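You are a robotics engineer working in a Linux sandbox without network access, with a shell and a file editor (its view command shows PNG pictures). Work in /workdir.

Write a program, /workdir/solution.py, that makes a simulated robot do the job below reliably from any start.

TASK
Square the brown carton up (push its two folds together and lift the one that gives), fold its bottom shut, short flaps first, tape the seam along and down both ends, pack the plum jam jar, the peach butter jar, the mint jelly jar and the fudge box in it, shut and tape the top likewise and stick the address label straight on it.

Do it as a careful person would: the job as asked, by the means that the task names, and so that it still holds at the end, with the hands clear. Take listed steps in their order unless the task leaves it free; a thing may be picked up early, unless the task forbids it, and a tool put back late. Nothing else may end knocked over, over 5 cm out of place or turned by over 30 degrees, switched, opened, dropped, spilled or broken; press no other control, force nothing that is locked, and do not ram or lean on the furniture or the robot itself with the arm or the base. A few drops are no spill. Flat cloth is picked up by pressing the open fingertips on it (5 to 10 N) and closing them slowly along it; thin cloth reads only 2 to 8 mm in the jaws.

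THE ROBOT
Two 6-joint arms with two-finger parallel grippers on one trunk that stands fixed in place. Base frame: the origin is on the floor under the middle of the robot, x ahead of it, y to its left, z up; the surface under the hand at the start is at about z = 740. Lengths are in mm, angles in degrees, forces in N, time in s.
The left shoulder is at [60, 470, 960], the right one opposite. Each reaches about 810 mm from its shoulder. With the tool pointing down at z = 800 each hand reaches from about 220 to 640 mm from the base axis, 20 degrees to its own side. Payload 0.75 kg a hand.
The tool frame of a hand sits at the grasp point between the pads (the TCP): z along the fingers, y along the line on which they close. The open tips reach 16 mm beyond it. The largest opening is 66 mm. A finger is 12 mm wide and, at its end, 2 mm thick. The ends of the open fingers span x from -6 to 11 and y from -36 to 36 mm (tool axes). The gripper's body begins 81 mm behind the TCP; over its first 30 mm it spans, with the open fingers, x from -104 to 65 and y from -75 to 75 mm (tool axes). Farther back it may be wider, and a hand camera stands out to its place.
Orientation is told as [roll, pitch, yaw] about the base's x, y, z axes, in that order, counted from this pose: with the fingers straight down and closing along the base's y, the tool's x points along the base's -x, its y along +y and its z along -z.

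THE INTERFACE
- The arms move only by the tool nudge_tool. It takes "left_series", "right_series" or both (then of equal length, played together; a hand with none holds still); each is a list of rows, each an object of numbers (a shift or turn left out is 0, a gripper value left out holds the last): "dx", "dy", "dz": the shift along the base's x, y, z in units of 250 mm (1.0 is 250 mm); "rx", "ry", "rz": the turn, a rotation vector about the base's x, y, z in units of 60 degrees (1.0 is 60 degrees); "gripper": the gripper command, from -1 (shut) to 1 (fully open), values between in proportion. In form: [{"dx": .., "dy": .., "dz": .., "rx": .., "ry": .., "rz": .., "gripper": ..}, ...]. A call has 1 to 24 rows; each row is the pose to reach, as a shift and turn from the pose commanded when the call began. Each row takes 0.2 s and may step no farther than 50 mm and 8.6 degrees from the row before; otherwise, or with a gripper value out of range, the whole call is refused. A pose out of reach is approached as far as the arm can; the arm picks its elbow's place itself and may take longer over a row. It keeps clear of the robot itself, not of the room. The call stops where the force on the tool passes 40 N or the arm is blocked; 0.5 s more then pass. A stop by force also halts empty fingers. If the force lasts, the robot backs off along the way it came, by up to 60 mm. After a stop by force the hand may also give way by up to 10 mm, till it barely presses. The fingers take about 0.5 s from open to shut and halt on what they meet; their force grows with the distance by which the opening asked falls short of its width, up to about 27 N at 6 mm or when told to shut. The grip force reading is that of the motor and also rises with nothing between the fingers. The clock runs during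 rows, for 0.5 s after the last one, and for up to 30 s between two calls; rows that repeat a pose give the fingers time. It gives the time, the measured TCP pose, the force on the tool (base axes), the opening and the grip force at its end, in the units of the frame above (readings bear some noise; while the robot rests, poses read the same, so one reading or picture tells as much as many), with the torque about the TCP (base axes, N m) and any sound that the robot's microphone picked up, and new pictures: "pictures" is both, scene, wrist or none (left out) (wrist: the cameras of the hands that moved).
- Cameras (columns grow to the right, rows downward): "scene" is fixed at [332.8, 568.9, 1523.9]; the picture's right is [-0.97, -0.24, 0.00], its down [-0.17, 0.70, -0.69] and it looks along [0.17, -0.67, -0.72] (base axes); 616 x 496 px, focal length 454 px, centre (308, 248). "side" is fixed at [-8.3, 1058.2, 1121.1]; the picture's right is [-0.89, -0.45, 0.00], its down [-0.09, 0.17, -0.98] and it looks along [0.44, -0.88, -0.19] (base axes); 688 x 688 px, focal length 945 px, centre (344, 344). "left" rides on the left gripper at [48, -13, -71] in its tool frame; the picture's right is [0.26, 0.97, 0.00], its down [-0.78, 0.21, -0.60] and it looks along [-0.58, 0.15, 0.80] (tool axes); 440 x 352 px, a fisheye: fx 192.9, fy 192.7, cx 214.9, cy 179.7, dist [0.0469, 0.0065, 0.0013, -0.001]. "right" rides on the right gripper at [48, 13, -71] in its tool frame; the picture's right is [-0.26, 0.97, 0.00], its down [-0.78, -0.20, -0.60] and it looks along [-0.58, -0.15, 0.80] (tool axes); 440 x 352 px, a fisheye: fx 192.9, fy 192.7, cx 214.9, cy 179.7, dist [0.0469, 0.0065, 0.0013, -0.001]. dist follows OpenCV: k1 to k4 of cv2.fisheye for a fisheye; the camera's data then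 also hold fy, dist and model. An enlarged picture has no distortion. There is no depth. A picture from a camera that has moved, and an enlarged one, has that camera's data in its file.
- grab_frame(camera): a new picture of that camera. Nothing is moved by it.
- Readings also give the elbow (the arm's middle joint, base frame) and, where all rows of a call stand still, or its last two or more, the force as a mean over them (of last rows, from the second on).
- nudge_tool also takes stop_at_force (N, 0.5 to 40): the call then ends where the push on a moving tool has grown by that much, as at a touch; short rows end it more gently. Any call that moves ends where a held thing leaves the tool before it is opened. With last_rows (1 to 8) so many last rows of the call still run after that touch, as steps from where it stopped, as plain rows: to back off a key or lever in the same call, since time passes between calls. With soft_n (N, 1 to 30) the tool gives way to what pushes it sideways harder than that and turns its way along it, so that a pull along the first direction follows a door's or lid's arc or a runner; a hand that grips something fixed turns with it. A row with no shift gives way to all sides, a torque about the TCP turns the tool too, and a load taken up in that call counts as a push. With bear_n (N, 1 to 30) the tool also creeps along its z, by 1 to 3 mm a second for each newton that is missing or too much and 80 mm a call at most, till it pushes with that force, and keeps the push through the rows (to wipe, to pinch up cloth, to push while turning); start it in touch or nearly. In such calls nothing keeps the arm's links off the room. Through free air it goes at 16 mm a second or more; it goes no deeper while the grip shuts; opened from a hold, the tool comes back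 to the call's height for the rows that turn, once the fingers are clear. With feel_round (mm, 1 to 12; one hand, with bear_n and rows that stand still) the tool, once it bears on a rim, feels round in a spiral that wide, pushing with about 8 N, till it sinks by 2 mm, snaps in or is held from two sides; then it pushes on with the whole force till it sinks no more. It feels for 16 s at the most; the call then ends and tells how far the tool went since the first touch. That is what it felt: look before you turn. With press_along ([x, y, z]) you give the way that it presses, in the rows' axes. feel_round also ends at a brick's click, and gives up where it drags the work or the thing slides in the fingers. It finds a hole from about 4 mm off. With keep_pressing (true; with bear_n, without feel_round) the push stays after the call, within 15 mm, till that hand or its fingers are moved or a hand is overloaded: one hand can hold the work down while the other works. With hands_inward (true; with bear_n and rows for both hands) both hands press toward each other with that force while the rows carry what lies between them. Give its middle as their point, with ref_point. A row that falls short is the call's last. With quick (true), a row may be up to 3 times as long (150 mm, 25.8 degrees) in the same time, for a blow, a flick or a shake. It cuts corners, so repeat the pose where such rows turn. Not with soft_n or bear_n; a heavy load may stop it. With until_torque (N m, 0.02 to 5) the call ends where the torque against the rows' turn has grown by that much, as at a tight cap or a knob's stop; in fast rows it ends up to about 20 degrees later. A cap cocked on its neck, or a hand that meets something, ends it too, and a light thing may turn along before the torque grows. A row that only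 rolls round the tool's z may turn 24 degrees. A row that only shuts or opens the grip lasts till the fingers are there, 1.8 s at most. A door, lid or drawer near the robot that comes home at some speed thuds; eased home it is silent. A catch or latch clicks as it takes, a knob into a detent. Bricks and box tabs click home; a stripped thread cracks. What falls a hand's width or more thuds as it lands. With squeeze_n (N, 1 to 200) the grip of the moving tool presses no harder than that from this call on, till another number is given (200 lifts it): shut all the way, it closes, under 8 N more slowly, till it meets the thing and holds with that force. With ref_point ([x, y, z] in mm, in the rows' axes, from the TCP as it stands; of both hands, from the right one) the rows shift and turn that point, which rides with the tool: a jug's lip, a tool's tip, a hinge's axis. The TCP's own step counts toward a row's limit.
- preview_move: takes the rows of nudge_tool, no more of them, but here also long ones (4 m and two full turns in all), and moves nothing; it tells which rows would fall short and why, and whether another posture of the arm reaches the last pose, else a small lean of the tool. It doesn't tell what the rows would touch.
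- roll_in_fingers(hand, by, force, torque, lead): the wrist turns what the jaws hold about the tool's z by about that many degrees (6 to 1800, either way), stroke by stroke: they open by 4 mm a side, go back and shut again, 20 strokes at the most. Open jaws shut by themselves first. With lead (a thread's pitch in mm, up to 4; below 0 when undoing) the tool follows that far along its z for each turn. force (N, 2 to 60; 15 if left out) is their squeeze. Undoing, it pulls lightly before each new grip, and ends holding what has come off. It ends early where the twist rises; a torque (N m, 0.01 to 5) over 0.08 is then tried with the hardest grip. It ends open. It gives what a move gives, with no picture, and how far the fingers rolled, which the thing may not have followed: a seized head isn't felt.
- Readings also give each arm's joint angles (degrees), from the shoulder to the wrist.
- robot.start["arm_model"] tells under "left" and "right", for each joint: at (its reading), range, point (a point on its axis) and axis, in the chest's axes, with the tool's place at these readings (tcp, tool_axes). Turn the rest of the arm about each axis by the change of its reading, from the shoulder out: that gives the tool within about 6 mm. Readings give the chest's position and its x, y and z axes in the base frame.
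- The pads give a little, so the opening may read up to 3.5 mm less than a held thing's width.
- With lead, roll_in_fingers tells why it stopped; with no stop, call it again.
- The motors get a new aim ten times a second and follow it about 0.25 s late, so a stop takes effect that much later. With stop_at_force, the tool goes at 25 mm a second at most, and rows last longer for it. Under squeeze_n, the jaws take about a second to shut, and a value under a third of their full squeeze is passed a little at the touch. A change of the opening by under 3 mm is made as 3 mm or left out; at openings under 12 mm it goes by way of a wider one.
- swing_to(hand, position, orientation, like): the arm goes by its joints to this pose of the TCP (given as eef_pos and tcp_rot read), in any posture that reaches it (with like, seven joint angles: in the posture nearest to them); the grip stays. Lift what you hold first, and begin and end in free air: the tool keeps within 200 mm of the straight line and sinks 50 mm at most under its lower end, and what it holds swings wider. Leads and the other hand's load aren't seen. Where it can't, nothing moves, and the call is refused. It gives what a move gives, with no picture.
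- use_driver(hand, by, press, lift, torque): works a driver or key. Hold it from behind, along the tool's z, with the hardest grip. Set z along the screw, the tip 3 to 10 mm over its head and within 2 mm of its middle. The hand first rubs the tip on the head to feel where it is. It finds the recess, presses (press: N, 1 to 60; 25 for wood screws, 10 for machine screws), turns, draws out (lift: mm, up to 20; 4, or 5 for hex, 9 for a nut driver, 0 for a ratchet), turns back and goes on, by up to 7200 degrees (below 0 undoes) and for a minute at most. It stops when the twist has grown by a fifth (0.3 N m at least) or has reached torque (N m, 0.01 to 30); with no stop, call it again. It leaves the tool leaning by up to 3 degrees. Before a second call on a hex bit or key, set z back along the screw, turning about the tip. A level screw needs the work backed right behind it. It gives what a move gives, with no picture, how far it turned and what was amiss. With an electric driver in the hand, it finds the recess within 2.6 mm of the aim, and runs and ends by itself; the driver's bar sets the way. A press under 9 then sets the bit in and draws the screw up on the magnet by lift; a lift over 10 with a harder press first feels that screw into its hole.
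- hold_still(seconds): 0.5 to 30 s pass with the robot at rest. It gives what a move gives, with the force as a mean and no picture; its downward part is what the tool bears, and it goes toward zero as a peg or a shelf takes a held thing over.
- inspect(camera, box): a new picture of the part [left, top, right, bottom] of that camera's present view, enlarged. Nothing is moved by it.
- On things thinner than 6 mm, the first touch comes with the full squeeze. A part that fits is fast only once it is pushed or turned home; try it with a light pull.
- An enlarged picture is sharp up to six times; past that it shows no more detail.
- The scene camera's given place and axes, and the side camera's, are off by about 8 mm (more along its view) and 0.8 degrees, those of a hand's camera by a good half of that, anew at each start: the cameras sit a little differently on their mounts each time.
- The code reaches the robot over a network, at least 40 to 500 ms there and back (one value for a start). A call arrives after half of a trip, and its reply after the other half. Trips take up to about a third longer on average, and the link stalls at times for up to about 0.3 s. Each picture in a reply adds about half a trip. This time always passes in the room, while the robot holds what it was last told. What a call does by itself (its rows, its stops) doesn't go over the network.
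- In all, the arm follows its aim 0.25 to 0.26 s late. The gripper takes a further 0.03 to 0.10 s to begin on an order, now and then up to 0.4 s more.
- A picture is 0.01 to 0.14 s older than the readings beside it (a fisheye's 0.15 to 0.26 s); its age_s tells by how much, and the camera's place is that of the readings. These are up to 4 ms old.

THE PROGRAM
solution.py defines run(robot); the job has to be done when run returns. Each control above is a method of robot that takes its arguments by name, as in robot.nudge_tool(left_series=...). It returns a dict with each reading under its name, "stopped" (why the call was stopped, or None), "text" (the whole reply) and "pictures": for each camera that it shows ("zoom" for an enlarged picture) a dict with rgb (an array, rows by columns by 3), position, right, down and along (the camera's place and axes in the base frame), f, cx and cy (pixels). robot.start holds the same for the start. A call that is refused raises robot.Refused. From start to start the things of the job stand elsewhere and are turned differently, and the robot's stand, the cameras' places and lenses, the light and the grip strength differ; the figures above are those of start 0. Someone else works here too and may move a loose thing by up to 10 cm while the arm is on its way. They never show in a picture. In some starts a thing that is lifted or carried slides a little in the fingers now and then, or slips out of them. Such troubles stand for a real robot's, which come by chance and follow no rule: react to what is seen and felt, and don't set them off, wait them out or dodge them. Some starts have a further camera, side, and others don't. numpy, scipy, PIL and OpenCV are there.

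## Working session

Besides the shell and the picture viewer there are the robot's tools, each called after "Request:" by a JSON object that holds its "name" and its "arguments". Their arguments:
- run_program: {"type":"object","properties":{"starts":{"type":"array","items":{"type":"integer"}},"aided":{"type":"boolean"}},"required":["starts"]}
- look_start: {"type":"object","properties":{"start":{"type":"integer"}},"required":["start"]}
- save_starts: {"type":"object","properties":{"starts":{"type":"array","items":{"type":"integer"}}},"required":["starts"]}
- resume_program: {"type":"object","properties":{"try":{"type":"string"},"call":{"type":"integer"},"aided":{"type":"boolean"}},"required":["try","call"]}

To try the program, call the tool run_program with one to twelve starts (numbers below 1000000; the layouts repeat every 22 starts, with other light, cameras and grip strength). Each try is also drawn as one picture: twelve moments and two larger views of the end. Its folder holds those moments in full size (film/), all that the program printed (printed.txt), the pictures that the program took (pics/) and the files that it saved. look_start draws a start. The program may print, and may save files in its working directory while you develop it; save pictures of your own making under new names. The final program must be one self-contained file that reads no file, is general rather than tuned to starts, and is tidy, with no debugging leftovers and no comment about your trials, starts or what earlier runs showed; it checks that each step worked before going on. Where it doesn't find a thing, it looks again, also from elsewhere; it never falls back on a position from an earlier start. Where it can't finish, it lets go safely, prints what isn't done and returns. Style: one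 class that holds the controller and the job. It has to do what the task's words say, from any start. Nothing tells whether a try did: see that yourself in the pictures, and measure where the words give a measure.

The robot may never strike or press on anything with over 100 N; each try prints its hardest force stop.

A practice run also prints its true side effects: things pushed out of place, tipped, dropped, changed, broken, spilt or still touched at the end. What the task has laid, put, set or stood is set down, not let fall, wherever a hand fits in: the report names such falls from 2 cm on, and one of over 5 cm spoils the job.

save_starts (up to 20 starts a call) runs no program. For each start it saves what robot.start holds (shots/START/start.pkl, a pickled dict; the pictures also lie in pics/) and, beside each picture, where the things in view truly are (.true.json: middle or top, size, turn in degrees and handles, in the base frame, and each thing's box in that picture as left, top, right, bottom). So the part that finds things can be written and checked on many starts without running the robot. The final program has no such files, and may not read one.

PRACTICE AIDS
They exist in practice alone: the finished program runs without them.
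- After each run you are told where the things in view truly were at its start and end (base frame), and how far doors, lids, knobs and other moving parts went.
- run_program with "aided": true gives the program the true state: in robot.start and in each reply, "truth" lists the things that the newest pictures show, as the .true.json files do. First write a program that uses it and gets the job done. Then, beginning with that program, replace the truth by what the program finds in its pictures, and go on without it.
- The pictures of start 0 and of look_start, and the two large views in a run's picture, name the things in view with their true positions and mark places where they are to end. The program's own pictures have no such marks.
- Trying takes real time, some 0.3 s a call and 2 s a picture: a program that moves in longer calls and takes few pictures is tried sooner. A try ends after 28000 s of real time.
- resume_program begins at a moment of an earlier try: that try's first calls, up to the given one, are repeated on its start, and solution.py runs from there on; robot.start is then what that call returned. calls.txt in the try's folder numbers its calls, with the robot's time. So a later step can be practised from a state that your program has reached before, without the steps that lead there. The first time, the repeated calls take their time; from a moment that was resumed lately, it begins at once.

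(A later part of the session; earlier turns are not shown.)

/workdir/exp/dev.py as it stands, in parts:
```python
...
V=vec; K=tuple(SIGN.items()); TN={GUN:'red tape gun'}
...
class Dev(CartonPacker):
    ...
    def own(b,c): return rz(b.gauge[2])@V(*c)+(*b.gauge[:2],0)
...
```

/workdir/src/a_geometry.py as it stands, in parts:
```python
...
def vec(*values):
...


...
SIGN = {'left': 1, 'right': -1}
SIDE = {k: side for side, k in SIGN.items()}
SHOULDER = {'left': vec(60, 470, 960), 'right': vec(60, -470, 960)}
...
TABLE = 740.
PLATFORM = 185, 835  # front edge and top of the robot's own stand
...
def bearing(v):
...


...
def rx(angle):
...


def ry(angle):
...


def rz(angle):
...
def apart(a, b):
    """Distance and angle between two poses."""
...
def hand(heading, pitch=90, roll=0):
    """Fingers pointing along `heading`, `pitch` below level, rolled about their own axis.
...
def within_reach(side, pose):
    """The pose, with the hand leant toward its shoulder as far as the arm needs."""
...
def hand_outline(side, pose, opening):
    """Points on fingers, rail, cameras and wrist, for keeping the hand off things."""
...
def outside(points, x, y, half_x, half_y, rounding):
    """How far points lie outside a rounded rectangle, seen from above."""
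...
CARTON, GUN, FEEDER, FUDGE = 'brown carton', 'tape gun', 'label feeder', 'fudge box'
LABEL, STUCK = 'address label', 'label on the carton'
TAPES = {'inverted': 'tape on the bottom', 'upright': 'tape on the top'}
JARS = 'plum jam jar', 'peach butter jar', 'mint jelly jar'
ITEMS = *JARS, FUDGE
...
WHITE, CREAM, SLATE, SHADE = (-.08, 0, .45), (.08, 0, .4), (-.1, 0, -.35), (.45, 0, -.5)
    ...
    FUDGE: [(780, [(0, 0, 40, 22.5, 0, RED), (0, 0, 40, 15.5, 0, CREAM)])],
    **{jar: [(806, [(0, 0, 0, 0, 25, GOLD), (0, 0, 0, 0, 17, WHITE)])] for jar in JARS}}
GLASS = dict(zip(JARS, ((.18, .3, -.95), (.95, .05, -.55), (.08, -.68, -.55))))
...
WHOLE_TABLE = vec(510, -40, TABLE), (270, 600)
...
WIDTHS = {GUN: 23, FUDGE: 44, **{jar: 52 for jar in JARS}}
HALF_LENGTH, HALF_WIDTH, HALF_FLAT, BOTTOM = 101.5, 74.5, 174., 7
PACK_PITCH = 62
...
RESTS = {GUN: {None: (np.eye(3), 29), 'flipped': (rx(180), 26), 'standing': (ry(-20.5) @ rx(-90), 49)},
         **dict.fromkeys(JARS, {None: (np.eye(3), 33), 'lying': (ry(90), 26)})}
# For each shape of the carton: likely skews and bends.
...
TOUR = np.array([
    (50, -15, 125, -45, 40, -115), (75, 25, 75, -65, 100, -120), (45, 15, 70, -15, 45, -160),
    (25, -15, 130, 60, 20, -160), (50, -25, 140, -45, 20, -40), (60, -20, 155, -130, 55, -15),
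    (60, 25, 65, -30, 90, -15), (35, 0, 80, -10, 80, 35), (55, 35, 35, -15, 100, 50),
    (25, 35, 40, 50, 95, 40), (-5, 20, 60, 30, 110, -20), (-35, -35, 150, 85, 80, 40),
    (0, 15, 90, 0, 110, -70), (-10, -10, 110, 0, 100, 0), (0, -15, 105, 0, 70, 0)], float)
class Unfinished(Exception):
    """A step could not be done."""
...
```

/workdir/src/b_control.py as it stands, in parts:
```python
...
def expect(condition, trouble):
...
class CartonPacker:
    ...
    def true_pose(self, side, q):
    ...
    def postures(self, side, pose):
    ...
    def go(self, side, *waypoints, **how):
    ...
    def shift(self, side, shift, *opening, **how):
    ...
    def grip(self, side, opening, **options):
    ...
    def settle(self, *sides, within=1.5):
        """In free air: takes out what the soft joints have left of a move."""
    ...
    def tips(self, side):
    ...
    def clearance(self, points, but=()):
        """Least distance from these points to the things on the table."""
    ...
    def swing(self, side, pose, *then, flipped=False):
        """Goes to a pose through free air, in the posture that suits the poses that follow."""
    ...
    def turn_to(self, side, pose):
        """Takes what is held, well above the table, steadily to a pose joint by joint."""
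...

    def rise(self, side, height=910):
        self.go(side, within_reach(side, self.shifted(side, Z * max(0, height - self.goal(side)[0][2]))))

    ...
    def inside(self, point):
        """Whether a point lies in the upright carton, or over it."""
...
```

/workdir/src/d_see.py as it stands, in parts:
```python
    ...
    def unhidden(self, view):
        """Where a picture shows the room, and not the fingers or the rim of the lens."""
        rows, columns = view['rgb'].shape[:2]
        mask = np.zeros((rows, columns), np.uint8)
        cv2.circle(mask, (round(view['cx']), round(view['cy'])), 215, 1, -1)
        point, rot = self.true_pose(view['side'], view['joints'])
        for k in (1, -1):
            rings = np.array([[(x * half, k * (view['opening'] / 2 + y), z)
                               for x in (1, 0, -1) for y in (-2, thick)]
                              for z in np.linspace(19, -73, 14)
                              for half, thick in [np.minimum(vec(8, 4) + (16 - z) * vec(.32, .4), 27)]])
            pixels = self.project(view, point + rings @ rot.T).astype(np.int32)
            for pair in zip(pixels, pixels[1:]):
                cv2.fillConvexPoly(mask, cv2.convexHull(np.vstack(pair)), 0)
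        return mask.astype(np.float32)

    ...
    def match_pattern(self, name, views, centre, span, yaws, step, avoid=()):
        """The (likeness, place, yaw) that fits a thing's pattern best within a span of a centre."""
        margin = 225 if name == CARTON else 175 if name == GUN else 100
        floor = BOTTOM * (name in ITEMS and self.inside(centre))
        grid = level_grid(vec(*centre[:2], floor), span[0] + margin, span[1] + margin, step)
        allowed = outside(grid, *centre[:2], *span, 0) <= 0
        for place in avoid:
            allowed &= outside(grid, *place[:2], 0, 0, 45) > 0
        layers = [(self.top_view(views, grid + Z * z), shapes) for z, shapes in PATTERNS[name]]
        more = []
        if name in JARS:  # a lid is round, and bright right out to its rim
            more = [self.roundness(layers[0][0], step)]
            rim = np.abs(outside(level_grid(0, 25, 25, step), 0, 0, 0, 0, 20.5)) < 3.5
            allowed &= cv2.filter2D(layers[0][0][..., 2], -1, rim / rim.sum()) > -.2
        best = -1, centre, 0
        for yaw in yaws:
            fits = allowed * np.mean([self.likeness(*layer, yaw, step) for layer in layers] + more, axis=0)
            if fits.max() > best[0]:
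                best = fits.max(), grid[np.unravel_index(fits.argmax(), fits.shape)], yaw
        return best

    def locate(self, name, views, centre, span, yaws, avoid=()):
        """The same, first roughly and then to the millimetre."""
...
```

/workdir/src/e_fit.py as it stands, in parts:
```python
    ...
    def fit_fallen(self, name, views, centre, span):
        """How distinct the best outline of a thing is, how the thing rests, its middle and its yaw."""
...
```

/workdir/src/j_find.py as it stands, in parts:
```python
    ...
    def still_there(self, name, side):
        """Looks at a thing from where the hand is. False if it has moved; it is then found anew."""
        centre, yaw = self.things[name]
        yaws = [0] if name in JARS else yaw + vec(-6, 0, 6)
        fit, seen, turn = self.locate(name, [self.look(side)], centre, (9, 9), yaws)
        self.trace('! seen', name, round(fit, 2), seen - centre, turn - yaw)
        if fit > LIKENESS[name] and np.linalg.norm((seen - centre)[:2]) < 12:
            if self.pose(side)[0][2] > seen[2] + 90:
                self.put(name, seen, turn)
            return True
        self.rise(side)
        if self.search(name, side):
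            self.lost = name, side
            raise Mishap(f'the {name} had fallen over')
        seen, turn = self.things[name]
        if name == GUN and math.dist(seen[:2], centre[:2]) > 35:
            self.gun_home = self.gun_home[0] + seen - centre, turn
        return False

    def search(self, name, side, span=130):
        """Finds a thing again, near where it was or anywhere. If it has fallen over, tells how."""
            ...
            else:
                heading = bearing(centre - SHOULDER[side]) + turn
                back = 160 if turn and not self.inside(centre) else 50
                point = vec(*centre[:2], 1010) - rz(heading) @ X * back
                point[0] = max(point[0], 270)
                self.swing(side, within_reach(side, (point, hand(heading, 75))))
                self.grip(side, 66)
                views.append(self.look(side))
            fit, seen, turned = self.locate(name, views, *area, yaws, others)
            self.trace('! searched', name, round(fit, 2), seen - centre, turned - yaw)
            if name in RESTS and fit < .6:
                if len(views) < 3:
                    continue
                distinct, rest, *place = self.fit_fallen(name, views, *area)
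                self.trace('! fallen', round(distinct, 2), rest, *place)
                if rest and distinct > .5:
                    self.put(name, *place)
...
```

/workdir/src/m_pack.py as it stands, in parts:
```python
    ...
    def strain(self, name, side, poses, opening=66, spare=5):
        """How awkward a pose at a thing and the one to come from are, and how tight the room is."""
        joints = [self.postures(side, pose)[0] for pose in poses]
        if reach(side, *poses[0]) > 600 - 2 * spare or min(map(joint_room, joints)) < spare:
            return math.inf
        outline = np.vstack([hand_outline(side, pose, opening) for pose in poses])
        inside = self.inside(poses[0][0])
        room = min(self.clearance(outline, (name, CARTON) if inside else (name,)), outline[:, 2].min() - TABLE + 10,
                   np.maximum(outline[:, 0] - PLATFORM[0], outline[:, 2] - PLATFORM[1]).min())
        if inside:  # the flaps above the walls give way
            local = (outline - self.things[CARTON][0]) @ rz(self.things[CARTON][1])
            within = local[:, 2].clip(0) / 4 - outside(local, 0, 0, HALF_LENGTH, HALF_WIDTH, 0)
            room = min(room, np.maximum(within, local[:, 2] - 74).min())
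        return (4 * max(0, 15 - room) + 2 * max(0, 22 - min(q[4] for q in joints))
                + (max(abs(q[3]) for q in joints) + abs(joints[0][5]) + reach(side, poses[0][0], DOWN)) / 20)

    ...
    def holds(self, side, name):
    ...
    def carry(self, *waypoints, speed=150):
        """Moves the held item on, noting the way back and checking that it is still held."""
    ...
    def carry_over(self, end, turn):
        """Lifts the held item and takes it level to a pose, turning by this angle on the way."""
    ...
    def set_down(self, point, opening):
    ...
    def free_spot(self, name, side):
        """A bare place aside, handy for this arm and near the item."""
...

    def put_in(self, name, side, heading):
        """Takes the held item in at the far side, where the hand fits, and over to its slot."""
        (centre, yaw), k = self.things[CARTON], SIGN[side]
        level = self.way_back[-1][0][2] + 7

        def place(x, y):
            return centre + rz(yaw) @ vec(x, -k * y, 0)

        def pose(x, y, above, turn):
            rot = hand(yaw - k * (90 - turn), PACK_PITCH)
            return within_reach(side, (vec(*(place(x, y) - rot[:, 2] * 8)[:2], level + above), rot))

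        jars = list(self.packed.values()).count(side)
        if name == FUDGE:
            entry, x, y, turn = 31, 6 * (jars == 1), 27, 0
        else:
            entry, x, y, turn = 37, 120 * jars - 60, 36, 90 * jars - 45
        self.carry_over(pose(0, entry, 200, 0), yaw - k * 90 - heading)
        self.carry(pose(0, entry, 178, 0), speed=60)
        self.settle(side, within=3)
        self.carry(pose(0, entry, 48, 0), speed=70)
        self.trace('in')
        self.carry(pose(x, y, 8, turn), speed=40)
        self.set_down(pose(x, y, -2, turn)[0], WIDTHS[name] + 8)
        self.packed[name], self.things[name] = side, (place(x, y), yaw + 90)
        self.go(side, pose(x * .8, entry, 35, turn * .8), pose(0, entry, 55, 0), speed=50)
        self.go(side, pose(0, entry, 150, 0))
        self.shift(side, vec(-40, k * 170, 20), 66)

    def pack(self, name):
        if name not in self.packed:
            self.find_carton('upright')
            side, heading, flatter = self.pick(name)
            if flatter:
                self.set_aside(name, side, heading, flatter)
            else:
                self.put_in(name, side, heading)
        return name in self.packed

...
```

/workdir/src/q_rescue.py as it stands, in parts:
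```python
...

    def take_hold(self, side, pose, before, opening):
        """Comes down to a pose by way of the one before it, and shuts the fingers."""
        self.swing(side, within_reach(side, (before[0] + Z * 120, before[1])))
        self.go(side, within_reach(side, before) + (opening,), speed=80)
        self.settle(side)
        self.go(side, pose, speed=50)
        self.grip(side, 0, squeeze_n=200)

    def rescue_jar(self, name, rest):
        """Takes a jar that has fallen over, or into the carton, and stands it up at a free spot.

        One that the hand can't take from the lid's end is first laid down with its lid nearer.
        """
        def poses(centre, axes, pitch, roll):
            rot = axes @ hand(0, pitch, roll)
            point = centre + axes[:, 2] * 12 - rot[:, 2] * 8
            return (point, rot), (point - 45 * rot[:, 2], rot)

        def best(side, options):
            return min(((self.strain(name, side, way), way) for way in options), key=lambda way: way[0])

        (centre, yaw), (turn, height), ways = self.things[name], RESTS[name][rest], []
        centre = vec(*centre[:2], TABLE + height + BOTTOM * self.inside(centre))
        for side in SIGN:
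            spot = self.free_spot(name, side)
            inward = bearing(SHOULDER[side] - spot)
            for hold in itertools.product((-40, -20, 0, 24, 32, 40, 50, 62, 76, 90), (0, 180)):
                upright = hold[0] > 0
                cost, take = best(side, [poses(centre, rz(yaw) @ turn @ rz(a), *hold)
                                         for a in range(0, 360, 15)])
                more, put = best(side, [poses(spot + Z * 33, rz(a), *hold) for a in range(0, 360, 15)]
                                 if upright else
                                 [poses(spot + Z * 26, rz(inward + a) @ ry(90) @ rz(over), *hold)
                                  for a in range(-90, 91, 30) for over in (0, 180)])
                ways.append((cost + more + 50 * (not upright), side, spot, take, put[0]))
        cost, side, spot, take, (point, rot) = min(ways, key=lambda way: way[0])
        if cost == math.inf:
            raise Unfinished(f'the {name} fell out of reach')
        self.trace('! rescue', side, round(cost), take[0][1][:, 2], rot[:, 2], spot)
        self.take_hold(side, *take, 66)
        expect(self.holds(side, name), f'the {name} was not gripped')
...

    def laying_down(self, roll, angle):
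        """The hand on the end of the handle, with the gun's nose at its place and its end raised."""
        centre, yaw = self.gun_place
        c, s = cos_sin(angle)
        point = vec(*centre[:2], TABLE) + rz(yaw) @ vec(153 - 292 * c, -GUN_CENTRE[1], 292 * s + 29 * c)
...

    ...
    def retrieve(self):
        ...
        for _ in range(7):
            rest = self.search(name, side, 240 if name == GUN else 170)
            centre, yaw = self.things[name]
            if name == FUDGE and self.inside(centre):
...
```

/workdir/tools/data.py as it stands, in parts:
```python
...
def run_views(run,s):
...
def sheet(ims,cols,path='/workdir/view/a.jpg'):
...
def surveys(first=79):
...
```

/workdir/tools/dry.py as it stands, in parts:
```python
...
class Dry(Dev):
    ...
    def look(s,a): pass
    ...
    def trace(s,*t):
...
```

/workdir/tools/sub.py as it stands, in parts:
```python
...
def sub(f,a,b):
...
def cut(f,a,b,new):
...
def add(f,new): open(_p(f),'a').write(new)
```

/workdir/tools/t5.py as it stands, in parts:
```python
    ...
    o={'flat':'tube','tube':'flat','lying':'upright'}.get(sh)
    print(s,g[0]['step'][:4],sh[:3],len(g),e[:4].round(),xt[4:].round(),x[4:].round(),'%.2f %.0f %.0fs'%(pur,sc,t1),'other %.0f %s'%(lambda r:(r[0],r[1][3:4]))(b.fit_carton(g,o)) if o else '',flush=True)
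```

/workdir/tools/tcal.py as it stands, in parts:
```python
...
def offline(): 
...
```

```bash
cd /workdir && grep -v 'hardest press' runs/107_start212/log.txt | grep -A8 'rescue right 127' | head -12 | cut -c1-220; grep -v 'hardest press' runs/107_start216/log.txt | grep -A6 'rescue right 79' | head -8 | cut -c1-220; grep -B1 -A9 'carry_over.*stopped' runs/107_start214/log.txt | grep -v '^err' | cut -c1-120 | head -24; grep -n 'out of reach' runs/107_start212/calls.txt | head -3 | cut -c1-400; tail -3 runs/107_start212/calls.txt | cut -c1-300
```

```text
! rescue right 127 [-0. -0.2 -1. ] [ 0.2 0.1 -1. ] [ 620. -260. 740.]
! take_hold:1991 ['right hand out of reach, approached as far as the arm can: row 4 (row 4: the arm would meet the other arm; sho']
! MISHAP a pose was out of reach
! back_off:572 ['left hand out of reach, approached as far as the arm can: row 1 (row 1: the arm would meet the other arm; shor']
! back_off:572 ['left hand out of reach, approached as far as the arm can: row 1 (row 1: the arm would meet the other arm; shor']
! back_off:566 ['right hand out of reach, approached as far as the arm can: row 1 (row 1: the arm would meet the other arm; sho']
! searched peach butter jar 0.71 [0. 0. 0.] 0
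true [402. -67. 778.] 47.0 5
! rescue right 127 [-0. -0.2 -1. ] [ 0.2 0.1 -1. ] [ 620. -260. 740.]
! take_hold:1991 ['right hand out of reach, approached as far as the arm can: row 1 (row 1: the arm would meet the other arm; sho']
! MISHAP a pose was out of reach
! back_off:572 ['left hand out of reach, approached as far as the arm can: row 1 (row 1: the arm would meet the other arm; shor']
! rescue right 79 [-0.1 0.2 -1. ] [ 0.2 0. -1. ] [ 600. -560. 740.]
! take_hold:1991 ['right hand out of reach, approached as far as the arm can: row 4 (row 4: the arm would meet the other arm; sho']
! MISHAP a pose was out of reach
! back_off:566 ['left hand out of reach, approached as far as the arm can: row 1 (row 1: the arm would meet the other arm; shor']
! back_off:572 ['left hand out of reach, approached as far as the arm can: row 1 (row 1: the arm would meet the other arm; shor']
! back_off:572 ['stopped in row 5 (left hand): the arm was blocked (hand on the other arm); the commanded pose is now the measu']
! searched peach butter jar 0.74 [0. 1. 0.] 0
picked plum jam jar 0.0 0 | l e[ 2 -1 0] F[-5 2 1] o51 | r e[ 0 1 -4] F[-1 -1 0] o66
! carry_over:1475 ['stopped in row 5 (left hand): the held thing left the tool; the commanded pose is now the measured o
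! MISHAP stopped in row 5 (left hand): the held thing left the tool; the commanded pose is now the measured one
! searched plum jam jar 0.82 [ -1. 19. -113.1] 0
true [624. 279. 773.] 163.0 0
RETRIEVED
! carton upright [400.5 -3.6 -23.7 0.1] [ 3. -0. 1. 4.] 0.87
! seen plum jam jar 0.73 [-1. -1. 0.] 0
! seen plum jam jar 0.68 [-1. -1. 0.] 0
--
picked mint jelly jar 90.0 0 | l e[-1 1 1] F[ 1 -1 -1] o66 | r e[ 1 1 -1] F[ 5 -1 4] o51
! carry_over:1475 ['heard: thud', 'stopped in row 6 (right hand): the held thing left the tool; the commanded pose is no
! MISHAP stopped in row 6 (right hand): the held thing left the tool; the commanded pose is now the measured one
! searched mint jelly jar 0.77 [ 6. -8. -146.7] 0
true [ 656. -357. 773.] -15.0 0
RETRIEVED
! carton upright [400.3 -3.4 -24.4 -0.5] [ 3. -2. -1. 2.] 0.84
! seen mint jelly jar 0.74 [ 0. -1. 0.] 0
! seen mint jelly jar 0.66 [ 0. -1. 0.] 0
637 922.7 s grab_frame
638 922.9 s grab_frame
639 923.1 s grab_frame
```

```bash
cd /workdir && cat tools/env.py tools/data.py | cut -c1-200; cat tools/sub.py; cat exp/drop.py
```

```text
import glob
exec(''.join(open(f).read() for f in sorted(glob.glob('/workdir/src/[a-y]_*.py')))+'\nST=None\n'+open('/workdir/exp/dev.py').read())
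import sys; sys.path.insert(0,'/workdir/tools')
exec(open('/workdir/tools/tcal.py').read().split("if __name__")[0]); from summ import truth as shot_truth
from PIL import Image
def run_views(run,s):
    ds=[pickle.load(open(f,'rb')) for f in sorted(glob.glob('/workdir/runs/%03d_start%d/views*.pkl'%(run,s)))]; b=offline(); b.shape='flat'; b.things={}; b.errors=ds[0]['errors']; b.table_tint=ds[0].g
    return b,[b.place_camera(v) for d in ds for v in d['views']]
def tours():
    E=pickle.load(open('/workdir/data/errors.pkl','rb'))
    for n in (2,3,14):
        b=offline(); b.errors=E[n]; vs,t=tour(b,n); yield n,b,vs,{**shot_truth(n),**t}
    for f in sorted(glob.glob('/workdir/runs/*/views.pkl')):
        r,s=f.split('/')[3].split('_start'); b,vs=run_views(int(r),int(s)); vs=[v for v in vs if v['by']=='survey'][:26]
        if vs and int(s) not in tours.seen:
            tours.seen.add(int(s)); t=dict(shot_truth(int(s)%22)) if int(s)<22 else {}
            for v in vs: t.update(v['truth'])
            yield int(s),b,vs,t
tours.seen={2,3,14}
def sheet(ims,cols,path='/workdir/view/a.jpg'):
    h,w=ims[0].shape[:2]; M=np.zeros((h*((len(ims)-1)//cols+1),w*cols,3),'u1')
    for i,m in enumerate(ims): M[i//cols*h:][:h,i%cols*w:][:,:w]=m if m.ndim==3 else m[...,None]
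    Image.fromarray(M).save(path,quality=88)
def draw(b,v,solids,col,im=None):
    im=v['rgb'].copy() if im is None else im
    for _,c in solids:
        n=len(c); prs=[(i,j) for i in range(n) for j in range(i) if (n==8 and bin(i^j).count('1')==1) or (n==4 and i^j!=3) or (n>8 and i-j==2)]
        for i,j in prs: cv2.polylines(im,[(b.project(v,np.linspace(c[i],c[j],9))*16).astype(np.int32)],False,col,1,cv2.LINE_AA,4)
    return im
def load(run,s):
    b,vs=run_views(run,s); b.table_tint={s:np.zeros(3) for s in SIGN}; b.balance_colours(vs[:26]); return b,vs
def surveys(first=79):
    for f in sorted(glob.glob('/workdir/runs/*/views.pkl')):
        r,s=map(int,f.split('/')[3].split('_start'))
        if r<first: continue
        b,al=run_views(r,s); vs=[v for v in al if v['step']=='survey' and v['by'] in('tour','survey')][:28 if r>=84 else 26]
        t={}
        for v in vs: t.update(v['truth'])
        if len(vs)<20 or not all(j in t for j in JARS): continue
        b.table_tint={k:np.zeros(3) for k in SIGN}; b.balance_colours(vs)
        if b.gauge is None: b.gauge=vec(0,0,0)
        yield (r,s),b,vs,t,al
def _p(f): return '/workdir/'+(f if '/' in f else 'src/'+f)
def sub(f,a,b):
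    s=open(_p(f)).read()
    if a not in s: return print('NOT FOUND',f,repr(a[:70]))
    open(_p(f),'w').write(s.replace(a,b))
def cut(f,a,b,new):
    s=open(_p(f)).read(); i=s.find(a); j=s.find(b,i+1) if b else len(s)
    if i<0 or j<0:
        open('/tmp/lost.txt','a').write(new); return print('NOT FOUND (kept in /tmp/lost.txt)',f,repr(a[:50]),i,j)
    open(_p(f),'w').write(s[:i]+new+s[j:])
def add(f,new): open(_p(f),'a').write(new)
import random
class Drop(Dev):
    def three(b,name,side,centre):
        for turn in (0,50,-50):
            heading = bearing(centre - SHOULDER[side]) + turn
            point = vec(*centre[:2], 1010) - rz(heading) @ X * 50
            try:
                b.swing(side, within_reach(side, (point, hand(heading, 75)))); b.grip(side,66); b.look(side); b.saved[-1]['name']=name; b.saved[-1]['drop']=centre
            except Mishap as e: log('no view',e)
        b.snap('scene'); t=b.truth.get(TN.get(name,name)); log('DROPPED',name,'from',centre,'->',b.own(t['centre']),'yaw',t['yaw'],'tilt',t['tilt'],t.get('handles'),t.get('size'))
        b.things[name]=b.own(t['centre']),t['yaw']
    def fall(b,side,shift):
        with contextlib.suppress(Mishap): b.go(side,within_reach(side,b.shifted(side,shift,66)),hold=3)
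        b.payload[side]=0; b.held=None; b.robot.hold_still(seconds=2)
    def job(b):
        b.step='survey'; b.survey(); b.state('survey'); b.step='drop'; b.plan_squaring()
        rnd=random.Random(int(b.things[CARTON][0][0]*100))
        try:
            old=b.things[CARTON]; b.things[CARTON]=b.work_place()+Z*rnd.choice((911,911,840)),SEAM
            b.take_gun(); path=[b.goal('right')]+[b.roller_at(*p) for p in ((160,100,50),(155,80,68),(150,55,84),(145,-45,84))]
            i=rnd.choice((0,0,1,2,3,3)); f=rnd.random()*.8; p=blend(path[i],path[i+1],f)
            b.go('right',*path[1:i+1],p,speed=100); log('gun at',i,round(f,2)); c=p[0]
            b.fall('right',unit(path[i+1][0]-p[0])*15); b.things[CARTON]=old; b.back_off('right'); b.three(GUN,'right',c+X*60); b.state('gun')
        except Exception as e: log('gun failed',repr(e))
        for name in ITEMS:
            try:
                side,heading,flatter=b.pick(name); h=rnd.choice((60,95,95,140,200))
                spot=b.free_spot(name,side); point,rot=b.goal(side); d=unit(V(*(spot-point)[:2],0)+(rnd.random()*20,rnd.random()*20,0))
                b.carry((V(*point[:2],785+h),rot)); c=b.goal(side)[0]; b.fall(side,d*rnd.choice((10,30,60))); log('height',h); b.rise(side); b.three(name,side,c); b.state(name[:4])
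            except Exception as e: log(name,'failed',repr(e)); b.held=None; b.recover()
def run(robot):
    b=Drop(robot); b.cams={}
    try: b.job()
    finally:
        for i in range(0,len(b.saved),60): pickle.dump(dict(views=b.saved[i:i+60],errors=b.errors,tint=b.table_tint,gauge=b.gauge),open('views%s.pkl'%(i//60 or ''),'wb'))
```

```bash
cd /workdir && cat > /tmp/v.py <<'P'
exec(open('/workdir/tools/env.py').read()); exec(open('/workdir/tools/data.py').read())
ims=[]
for s in (204,213,211,215):
    b,vs=run_views(107,s); vs=[v for v in vs if v['by']=='search']
    vs=vs[-3:] if s!=215 else vs[:3]
    ims+=[v['rgb'] for v in vs]
sheet(ims,3)
P
python3 /tmp/v.py
```

```text
(no output)
```

View /workdir/view/a.jpg

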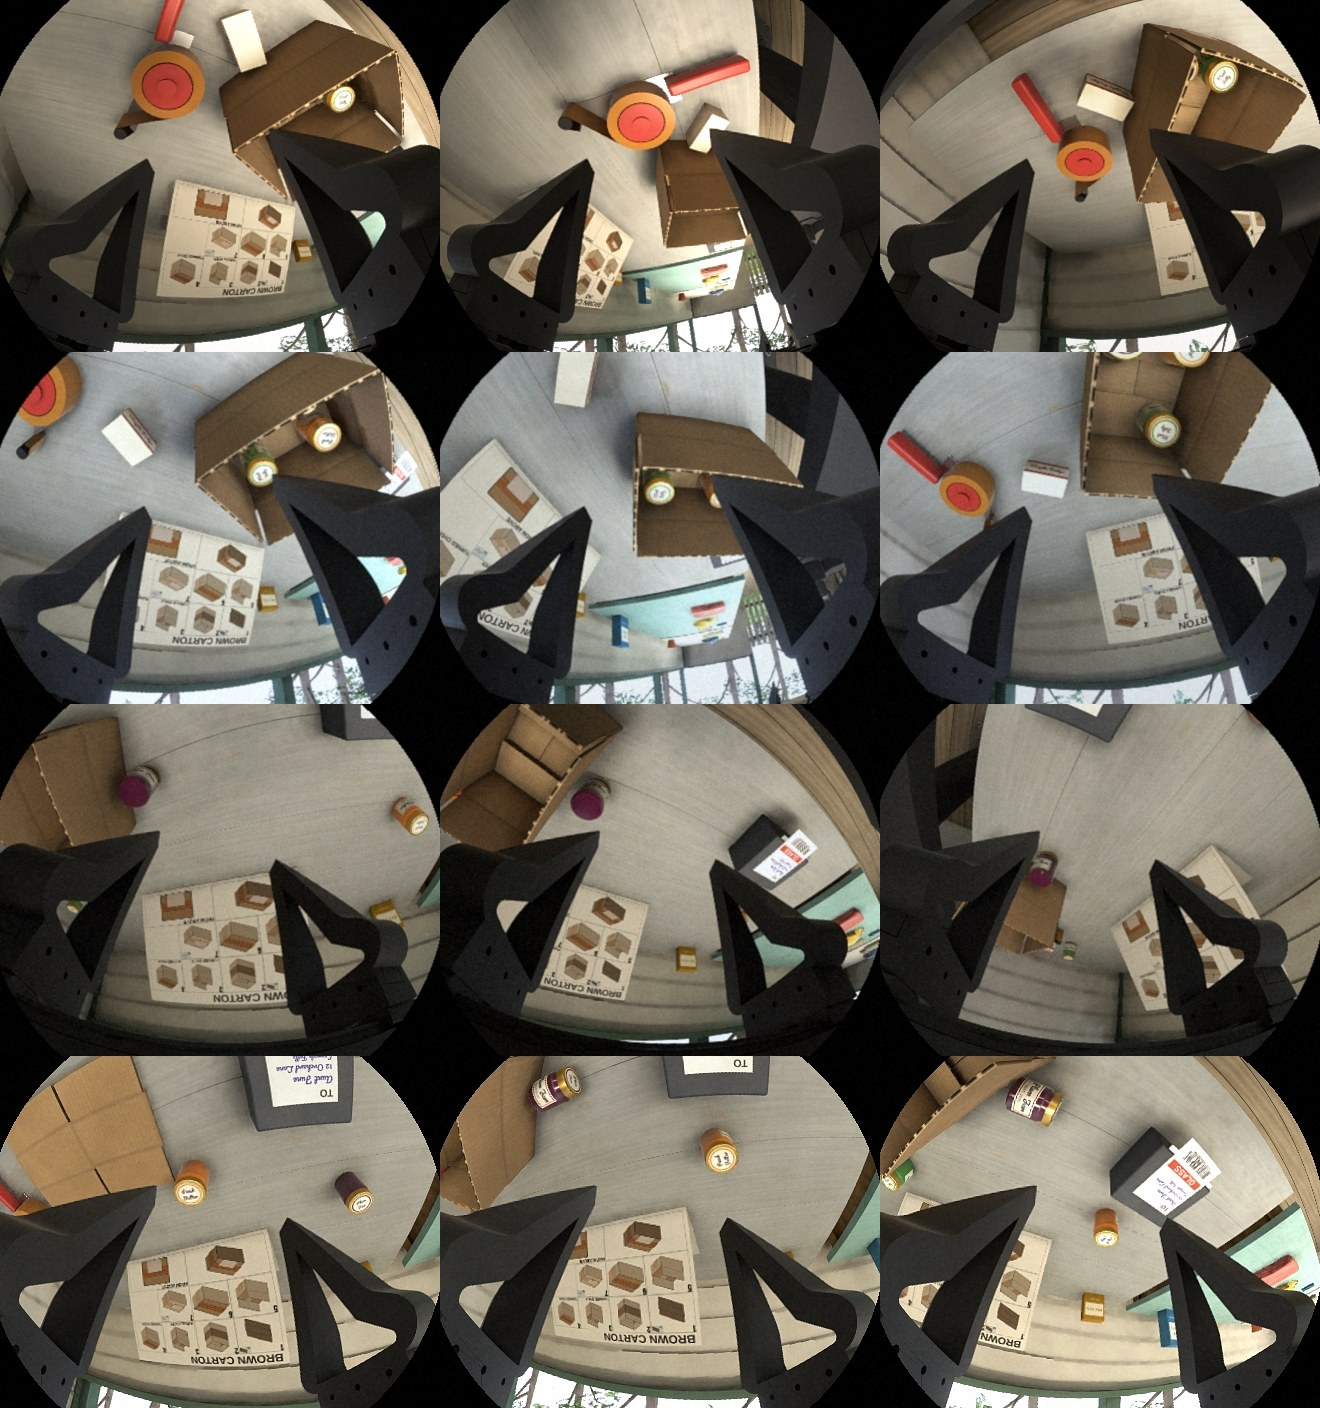

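```bash
cd /workdir
cat >> tools/data.py <<'E'
def state(run,s,tag,k=-1):
    al=[x for x in map(json.loads,open('/workdir/runs/%03d_start%d/state.txt'%(run,s))) if x[0]==tag]
    b=offline(); b.__dict__.update(pickle.loads(zlib.decompress(base64.b64decode(al[k][2])))); b.trace=print; return b
E
cat > /tmp/v.py <<'P'
exec(open('/workdir/tools/env.py').read()); exec(open('/workdir/tools/data.py').read())
b=state(107,215,'lostplum'); name=JARS[0]; b.put(name,V(418.7,69.7,766),90)
print({k[:5]:(v[0].round(),round(v[1])) for k,v in b.things.items()})
def poses(centre, axes, pitch, roll):
    rot = axes @ hand(0, pitch, roll)
    point = centre + axes[:, 2] * 12 - rot[:, 2] * 8
    return (point, rot), (point - 45 * rot[:, 2], rot)
def best(side, options):
    return min(((b.strain(name, side, way), way) for way in options), key=lambda way: way[0])
centre=V(417,68,766); side='left'; spot=b.free_spot(name,side); inward = bearing(SHOULDER[side] - spot)
for hold in itertools.product((-40, -20, 0, 24, 32, 40, 50, 62, 76, 90), (0, 180)):
    cost, take = best(side, [poses(centre, rz(90) @ ry(90) @ rz(a), *hold) for a in range(0, 360, 15)])
    more, put = best(side, [poses(spot + Z * 33, rz(a), *hold) for a in range(0, 360, 15)] if hold[0]>0 else [poses(spot + Z * 26, rz(inward + a) @ ry(90) @ rz(over), *hold) for a in range(-90, 91, 30) for over in (0, 180)])
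    o=np.vstack([hand_outline(side,p,66) for p in take])
    print(hold,'%.0f %.0f'%(cost,more),take[0][1][:,2]*10,'room %.0f'%b.clearance(o,[name]),b.postures(side,take[0])[0].round())
P
python3 /tmp/v.py; sed -n 1,75p src/n_shut.py
```

```text
{'brown': (array([408.,  -6., 840.]), -23), 'tape ': (array([ 440., -362.,  796.]), 7), 'addre': (array([404., 292., 815.]), -96), 'label': (array([430., 290., 815.]), -96), 'fudge': (array([ 686., -420.,  780.]), 43), 'plum ': (array([419.,  70., 766.]), 90), 'peach': (array([580., 280., 740.]), 75), 'mint ': (array([ 652., -197.,  806.]), 0)}
(-40, 0) inf 35 [ 0.    6.43 -7.66] room -70 [ 56.  79.  18. -25. 116. 141.]
(-40, 180) inf 32 [ 0.    6.43 -7.66] room -70 [ 56.  79.  18. -25. 116. -39.]
(-20, 0) 353 33 [ 8.14  3.42 -4.7 ] room -64 [  68.   57.   77.  -70.   71. -150.]
(-20, 180) 293 30 [ 9.08  3.42 -2.43] room -50 [ 71.  63.  76. -81.  80.  43.]
(0, 0) 253 32 [10. -0.  0.] room -35 [  70.   64.   92. -110.   81. -113.]
(0, 180) 219 27 [ 9.66 -0.   -2.59] room -31 [  69.   55.   97. -104.   66.   61.]
(24, 0) 152 37 [-4.57 -4.07 -7.91] room -14 [ 35.  57.  62.  37.  75. 116.]
(24, 180) 162 76 [ 7.91 -4.07 -4.57] room -16 [  58.   43.  115. -141.   44.   87.]
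(32, 0) 152 36 [-6.  -5.3 -6. ] room -14 [ 31.  64.  55.  48.  85. 118.]
(32, 180) 143 33 [-6.  -5.3 -6. ] room -13 [ 31.  64.  55.  48.  85. -62.]
(40, 0) 157 35 [ 3.83 -6.43 -6.63] room -15 [ 43.  37. 113. 143.  21. -19.]
(40, 180) 144 32 [-5.42 -6.43 -5.42] room -13 [ 29.  61.  64.  56.  79. -69.]
(50, 0) 198 35 [ 3.21 -7.66 -5.57] room -26 [ 39.  40. 114. 135.  35. -16.]
(50, 180) 138 32 [ 5.57 -7.66 -3.21] room -9 [ 44.  47. 119. 167.  57. 117.]
(62, 0) 267 30 [-4.07 -8.83 -2.35] room -43 [ 26.  63.  77.  80.  79. 104.]
(62, 180) 143 31 [-3.32 -8.83 -3.32] room -12 [ 27.  58.  83.  80.  71. -91.]
(76, 0) 233 27 [ 2.1  -9.7  -1.21] room -35 [ 32.  56. 108. 129.  72. -49.]
(76, 180) 228 29 [ 1.21 -9.7  -2.1 ] room -32 [ 30.  54. 106. 120.  66. 167.]
(90, 0) 244 27 [ -0. -10.  -0.] room -37 [  28.   63.   96.  114.   80. -101.]
(90, 180) 244 27 [ -0. -10.  -0.] room -37 [  28.   63.   96.  114.   80. -101.]

    # ------------------------------------------------------------------ folding

    def hold_short_flaps(self):
        """Folds both short flaps in; the right hand's open fingers end up one on each."""
        def near(angle, out=0):
            x, z = on_flap(HALF_LENGTH, angle, 45, out)
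            return self.at(-x, 18, z - 4, hand(-15, 45), 0)

        def far(angle, out=0):
            x, z = on_flap(HALF_LENGTH, angle, min(52 + angle / 3, 66), out)
            return self.at(x - 33, -14, z - 4, hand(90, 55 + min(angle, 90) / 5, 180), 66)

        for side, (point, rot, opening) in (('left', near(0, 25)), ('right', far(0, 25))):
            self.swing(side, within_reach(side, (point + Z * 70, rot)))
            self.go(side, (point, rot, opening))
        self.settle('left', 'right')
        self.move(left=[near(a) for a in (0, 15, 30, 45, 60, 75, 90, 98)],
                  right=[far(a) for a in (0, 10, 20, 30, 40, 50, 60, 70)], speed=50)
        self.trace('near')
        self.go('right', far(85), far(100), speed=40)
        self.trace('far')
        self.go('left', near(80), near(70, 30), self.at(-170, 60, 120, hand(-15, 45)), speed=80)
        self.trace('both')

    def left_flap(self, angle, out=0):
        y, z = on_flap(HALF_WIDTH, angle, 56, out)
        return self.at(-20, y, z + 3, HOLDING, 0)

    def right_flap(self, angle, out=0):
        y, z = on_flap(HALF_WIDTH, angle, 54, out)
        return self.at(-62, -y, z + 3, hand(108, 50, 180), 0)

    def fold_long_flaps(self, *sides):
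        """Pushes the long flaps on these sides down, till the hands rest on the top."""
        flaps = {side: self.left_flap if side == 'left' else self.right_flap for side in sides}
        for side, flap in flaps.items():
            point, rot, _ = flap(0, 25)
            self.swing(side, within_reach(side, (point + Z * 70, rot)))
            self.go(side, flap(0, 25))
        self.settle(*sides)
        self.move(**{side: [flap(a) for a in (0, 15, 30, 45, 60, 75, 90, 112 if side == 'left' else 105)]
                     for side, flap in flaps.items()}, speed=50)
        self.trace('folded', *sides)
        expect(all(4 < self.give(side) < 32 for side in sides), 'a long flap would not fold')

    def hold_seam(self):
        """The left hand goes from its flap across the seam and holds both; the right lets go."""
        self.go('left', self.left_flap(75), self.at(-20, 0, 22, HOLDING), self.at(-20, -17, 12, HOLDING),
                self.at(-20, -17, -26, HOLDING), speed=50)
        self.go('right', self.right_flap(80, 20), self.at(-62, -120, 100, hand(108, 50, 180), 50))
        self.trace('hold')
        self.find_carton(self.shape, sides=['right'])
        expect(14 < self.give('left') < 39 and self.bends[1] > 45, 'the long flaps were not held down')

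    def shut_top(self):
        """Ends with the left hand across the seam, holding both long flaps."""
        if self.bends[0] < 25:
            self.hold_short_flaps()
            self.fold_long_flaps('left')
            self.shift('right', Z * 100)
        else:
            self.fold_long_flaps('left')
        self.fold_long_flaps('right')
        self.hold_seam()

    def pinch(self, angle, back=0, *opening):
        """The left hand on the near end of the left long flap, which is bent by this angle."""
        x, y, z = Y * HALF_WIDTH + rx(angle) @ vec(-70 - back, 0, 48)
        return self.at(x, y, z, rx(angle) @ hand(0, 8), *opening)

    def turn_carton(self, heading):
        """Takes the carton by its left long flap to the work place. Gives the flap's angle."""
        (start, yaw), bend = self.things[CARTON], self.bends[0] * (self.bends[0] > 12)
        place, path = self.work_place() + Z * start[2], []
```

```bash
cd /workdir && cp -r src old/src_run107 && cat > /tmp/e.py <<'P'
exec(open('/workdir/tools/sub.py').read())
cut('m_pack.py',"        inside = self.inside(poses[0][0])\n","        return (4 * max(0, 15 - room)",'''        room = min(self.clearance(outline, [name] + [CARTON] * (self.shape == 'upright')),
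                   np.maximum(outline[:, 0] - PLATFORM[0], outline[:, 2] - PLATFORM[1]).min(),
                   outline[:, 2].min() - TABLE + 10)
        if self.shape == 'upright':  # the carton gives way a little, and its flaps do so readily
            local = (outline - self.things[CARTON][0]) @ rz(self.things[CARTON][1])
            off_wall = outside(local, 0, 0, HALF_LENGTH, HALF_WIDTH, 0) * (1 - 2 * self.inside(poses[0][0]))
            room = min(room, np.maximum(off_wall + local[:, 2].clip(0) / 4, local[:, 2] - 74).min() + 8)
''')
cut('m_pack.py',"    def put_in(self","    def pack(self",'''    def in_carton(self, side, x, y, height, turn=0):
        """The pose that holds an item over this place in the carton; y counts away from the arm."""
        (centre, yaw), k = self.things[CARTON], SIGN[side]
        rot = hand(yaw - k * (90 - turn), PACK_PITCH)
        point = centre + rz(yaw) @ vec(x, -k * y, 0) - rot[:, 2] * 8
        return within_reach(side, (vec(*point[:2], height), rot))

    def put_in(self, name, side, heading):
        """Takes the held item in at the far side, where the hand fits, and over to its slot."""
        def pose(x, y, above, turn=0):
            return self.in_carton(side, x, y, level + above, turn)

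        yaw, k, level = self.things[CARTON][1], SIGN[side], self.way_back[-1][0][2] + BOTTOM
        jars = list(self.packed.values()).count(side)
        if name == FUDGE:
            entry, x, y, turn = 31, 6 * (jars == 1), 27, 0
        else:
            entry, x, y, turn = 37, 120 * jars - 60, 36, 90 * jars - 45
        self.carry_over(pose(0, entry, 200), yaw - k * 90 - heading)
        self.carry(pose(0, entry, 178), speed=60)
        self.settle(side, within=3)
        self.carry(pose(0, entry, 48), speed=70)
        self.trace('in')
        self.carry(pose(x, y, 8, turn), speed=40)
        self.set_down(pose(x, y, -2, turn)[0], WIDTHS[name] + 8)
        self.packed[name], self.things[name] = side, (self.tips(side), yaw + 90)
        self.go(side, pose(x * .8, entry, 35, turn * .8), pose(0, entry, 55), speed=50)
        self.go(side, pose(0, entry, 150))
        self.shift(side, vec(-40, k * 170, 20), 66)

''')
sub('m_pack.py',"(self.tips(side), yaw + 90)","(self.pose(side)[0] + self.pose(side)[1][:, 2] * 8, yaw + 90)")
cut('q_rescue.py',"    def take_hold(","    def laying_down(",'''    def take_hold(self, side, pose, before, opening):
        """Comes down to a pose by way of the one before it, and shuts the fingers. Gives the way in."""
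        way = [within_reach(side, (before[0] + Z * up, before[1])) for up in (120, 0)]
        if self.inside(pose[0]):
            way[:1] = [self.in_carton(side, 0, 37, height) for height in (1000, 850)]
        self.swing(side, way[0])
        self.grip(side, opening)
        for waypoint in way[1:]:
            self.settle(side, within=3)
            self.go(side, waypoint, speed=70)
        self.settle(side)
        self.go(side, pose, speed=50)
        self.grip(side, 0, squeeze_n=200)
        return way

    def rescue_jar(self, name, rest):
        """Takes a jar that has fallen over, or into the carton, and stands it up at a free spot.

        One that the hand can't take from the lid's end is first laid down with its lid nearer.
        """
        def poses(centre, axes, pitch, roll):
            rot = axes @ hand(0, pitch, roll)
            point = centre + axes[:, 2] * 13 - rot[:, 2] * 8
            return (point, rot), (point - 45 * rot[:, 2], rot)

        def best(side, options):
            return min(((self.strain(name, side, way) + twist(side, way[0]), way) for way in options),
                       key=lambda way: way[0])

        def twist(side, pose):
            return self.inside(pose[0]) * max(0, apart(pose, self.in_carton(side, 0, 37, 850))[1] - 20)

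        (centre, yaw), (turn, height), ways = self.things[name], RESTS[name][rest], []
        centre = vec(*centre[:2], TABLE + height + BOTTOM * self.inside(centre))
        for side in SIGN:
            spot = self.free_spot(name, side)
            inward = bearing(SHOULDER[side] - spot)
            for hold in itertools.product((-55, -40, -20, 0, 24, 32, 40, 50, 62, 70, 78, 90), (0, 180)):
                upright = hold[0] > 0
                cost, take = best(side, [poses(centre, rz(yaw) @ turn @ rz(a), *hold)
                                         for a in range(0, 360, 15)])
                more, put = best(side, [poses(spot + Z * 33, rz(a), *hold) for a in range(0, 360, 15)]
                                 if upright else
                                 [poses(spot + Z * 26, rz(inward + a) @ ry(90) @ rz(over), *hold)
                                  for a in range(-90, 91, 30) for over in (0, 180)])
                ways.append((cost + more + 50 * (not upright), side, spot, take, put[0]))
        cost, side, spot, take, (point, rot) = min(ways, key=lambda way: way[0])
        self.trace('! rescue', side, cost, take[0][1][:, 2] * 10, take[0][1][:, 0] * 10, rot[:, 2], spot)
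        if cost > 240:
            raise Unfinished(f'the {name} fell where the hands can\\'t get at it')
        way = self.take_hold(side, *take, 66)
        expect(self.holds(side, name), f'the {name} was not gripped')
        self.payload[side], self.held, self.way_back = .2, (name, side), [take[0]]
        self.carry(*way[::-1], speed=60)
        self.turn_to(side, within_reach(side, (point + Z * 200, rot)))
        self.way_back = [(point, rot)]
        self.put(name, spot, 0)
        self.carry((point + Z * 15, rot), speed=80)
        self.set_down(point - Z, 66)
        self.go(side, (point - 45 * rot[:, 2], rot), speed=60)
        self.rise(side)

''')
sub('q_rescue.py',"can\\'t","can't") if 0 else None
sub('q_rescue.py',"f'the {name} fell where the hands can\\'t get at it'","f'the {name} fell where no hand gets at it'")
sub('q_rescue.py',"""            rest = self.search(name, side, 240 if name == GUN else 170)
""","""            self.park(SIDE[-SIGN[side]])
            rest = self.search(name, side, 240 if name == GUN else 170)
            self.park(side)
""")
sub('b_control.py',"    def rise(self",'''    def park(self, side):
        self.swing(side, self.true_pose(side, TOUR[-1]))

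    def rise(self''')
sub('a_geometry.py',"{None: (np.eye(3), 33), 'lying': (ry(90), 26)})}","{None: (np.eye(3), 33), 'lying': (ry(90), 26), 'flipped': (rx(180), 33)})}")
sub('a_geometry.py',"LABEL, STUCK = 'address label', 'label on the carton'","LABEL, STUCK, TIPPED = 'address label', 'label on the carton', 'fudge box with a plain face up'")
sub('a_geometry.py',"    **{jar: [(806,","    TIPPED: [(782, [(0, 0, 40, 21, 0, CREAM)])],\n    **{jar: [(806,")
sub('d_see.py',"(name in ITEMS and self.inside(centre))","(name in (*ITEMS, TIPPED) and self.inside(centre))")
add('d_see.py','''
    def locate_again(self, name, *where):
        """The same for a thing that may have been moved or dropped."""
        return max((self.locate(look, *where) for look in [name] + [TIPPED] * (name == FUDGE)),
                   key=lambda found: found[0])
''')
sub('j_find.py',"self.locate(name, [self.look(side)], centre, (9, 9), yaws)","self.locate_again(name, [self.look(side)], centre, (9, 9), yaws)")
sub('j_find.py',"self.locate(name, views, *area, yaws, others)","self.locate_again(name, views, *area, yaws, others)")
P
python3 /tmp/e.py; cat > /tmp/v.py <<'P'
exec(open('/workdir/tools/env.py').read()); exec(open('/workdir/tools/data.py').read())
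import time
for s,tag in ((204,'lostfudg'),(213,'lostfudg'),(214,'lostfudg'),(211,'lostplum'),(218,'lostplum'),(215,'lostplum')):
    c,vs=run_views(107,s); b=state(107,s,tag); name=b.lost[0]; centre=b.things[name][0]
    vs=[v for v in vs if v['by']=='search' and np.allclose(v['things'][name][0],centre)]
    print(s,len(vs),centre,[ (b.own(v['truth'][name]['centre']).round(),v['truth'][name]['tilt']) for v in vs if name in v['truth']][:1], b.things[CARTON])
    for n in (1,2,3):
        t=time.time()
        if name==FUDGE: print('  ',[b.locate(k,vs[:n],centre,(170,170),range(0,180,10)) for k in (FUDGE,TIPPED)],time.time()-t)
        elif n==3: print('  ',b.fit_fallen(name,vs[:n],centre,(170,170)),time.time()-t)
# false hits of the plain face in surveys
for k,(rs,b,vs,t,al) in enumerate(surveys(106)):
    if k%3: continue
    print(rs,b.locate(TIPPED,vs,*WHOLE_TABLE,range(0,180,10)),V(*t[FUDGE]['centre']))
P
python3 /tmp/v.py 2>&1 | sed 's/np.float32//g; s/np.float64//g; s/array//g'
```

```text
Traceback (most recent call last):
  File "/tmp/v.py", line 6, in <module>
    print(s,len(vs),centre,[ (b.own(v['truth'][name]['centre']).round(),v['truth'][name]['tilt']) for v in vs if name in v['truth']][:1], b.things[CARTON])
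                              ^^^^^
AttributeError: 'CartonPacker' object has no attribute 'own'
```

```bash
cd /workdir && sed -i 's/b.own(v/Dev.own(b,v/' /tmp/v.py; python3 /tmp/v.py 2>&1 | sed 's/np.float32//g; s/np.float64//g; s/array//g'
```

```text
204 3 [ 455.77 -134.72  971.52] [(([ 376., -123.,  762.]), 90)] (([405.88,  -2.39, 840.  ]), (-22.939734798808743))
   [((0.33003473), ([281.77, -56.72, 780.  ]), (120.0)), ((0.7027677), ([ 375.77, -120.72,  782.  ]), (47.0))] 1.2414484024047852
   [((0.33620316), ([ 378.77, -200.72,  780.  ]), (1.5)), ((0.69573677), ([ 375.77, -120.72,  782.  ]), (47.0))] 1.2080025672912598
   [((0.32515875), ([543.77,  39.28, 780.  ]), (73.0)), ((0.7552869), ([ 376.77, -121.72,  782.  ]), (47.0))] 1.2896690368652344
213 3 [ 464.39 -111.75  969.11] [(([ 528., -228.,  760.]), 180)] (([411.99, -26.79, 840.  ]), (-24.39425412430849))
   [((0.32176098), ([ 523.39, -223.75,  780.  ]), (53.0)), ((0.80178726), ([ 526.39, -226.75,  782.  ]), (53.0))] 1.2354671955108643
   [((0.32638255), ([ 522.39, -223.75,  780.  ]), (53.0)), ((0.85759085), ([ 527.39, -226.75,  782.  ]), (53.0))] 1.2668211460113525
   [((0.33772272), ([ 522.39, -223.75,  780.  ]), (53.0)), ((0.84281546), ([ 527.39, -226.75,  782.  ]), (53.0))] 1.2354018688201904
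214 1 [ 473.41 -105.79  970.91] [(([ 473., -148.,  760.]), 0)] (([402.06,   0.62, 840.  ]), (-25.484093166980312))
   [((0.80375636), ([ 472.41, -148.79,  780.  ]), (48.5)), ((0.5531939), ([447.41,  -4.79, 782.  ]), (154.5))] 1.215712547302246
   [((0.80375636), ([ 472.41, -148.79,  780.  ]), (48.5)), ((0.5531939), ([447.41,  -4.79, 782.  ]), (154.5))] 1.1598598957061768
   [((0.80375636), ([ 472.41, -148.79,  780.  ]), (48.5)), ((0.5531939), ([447.41,  -4.79, 782.  ]), (154.5))] 1.1674375534057617
211 3 [496.02 194.07 991.36] [] (([404.51,  -2.98, 840.  ]), (-21.290351304538156))
   ((0.557287), 'flipped', ([444.1 ,  85.25, 773.  ]), (-22.964500554021697)) 2.0560877323150635
218 3 [390.27 -41.04 967.21] [(([442.,  19., 774.]), 81)] (([407.37,  -4.26, 840.  ]), (-22.6423033090073))
   ((0.47268492), 'lying', ([430.14,  10.74, 773.  ]), (-163.7274669382221)) 2.0095067024230957
215 3 [416.43  67.42 766.  ] [(([417.,  68., 766.]), 90)] (([407.53,  -5.84, 840.  ]), (-23.41227542012865))
   ((0.32474384), 'lying', ([416.54,  53.99, 766.  ]), (-100.04229576178938)) 1.903486728668213
(106, 200) ((0.5876243), ([457., 382., 782.]), (91.5)) [ 712. -365.  760.]
(106, 203) ((0.5622982), ([ 323., -486.,  782.]), (88.5)) [ 527. -335.  760.]
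(106, 206) ((0.5561462), ([474., 354., 782.]), (60.0)) [ 741. -407.  760.]
(106, 209) ((0.60921776), ([405., 275., 782.]), (91.5)) [ 681. -314.  760.]
(107, 211) ((0.6018311), ([404., 434., 782.]), (88.5)) [ 563. -383.  760.]
(107, 214) ((0.5463558), ([287., 329., 782.]), (91.5)) [ 615. -144.  760.]
(107, 217) ((0.61230487), ([493., 466., 782.]), (54.0)) [ 423. -390.  760.]
```

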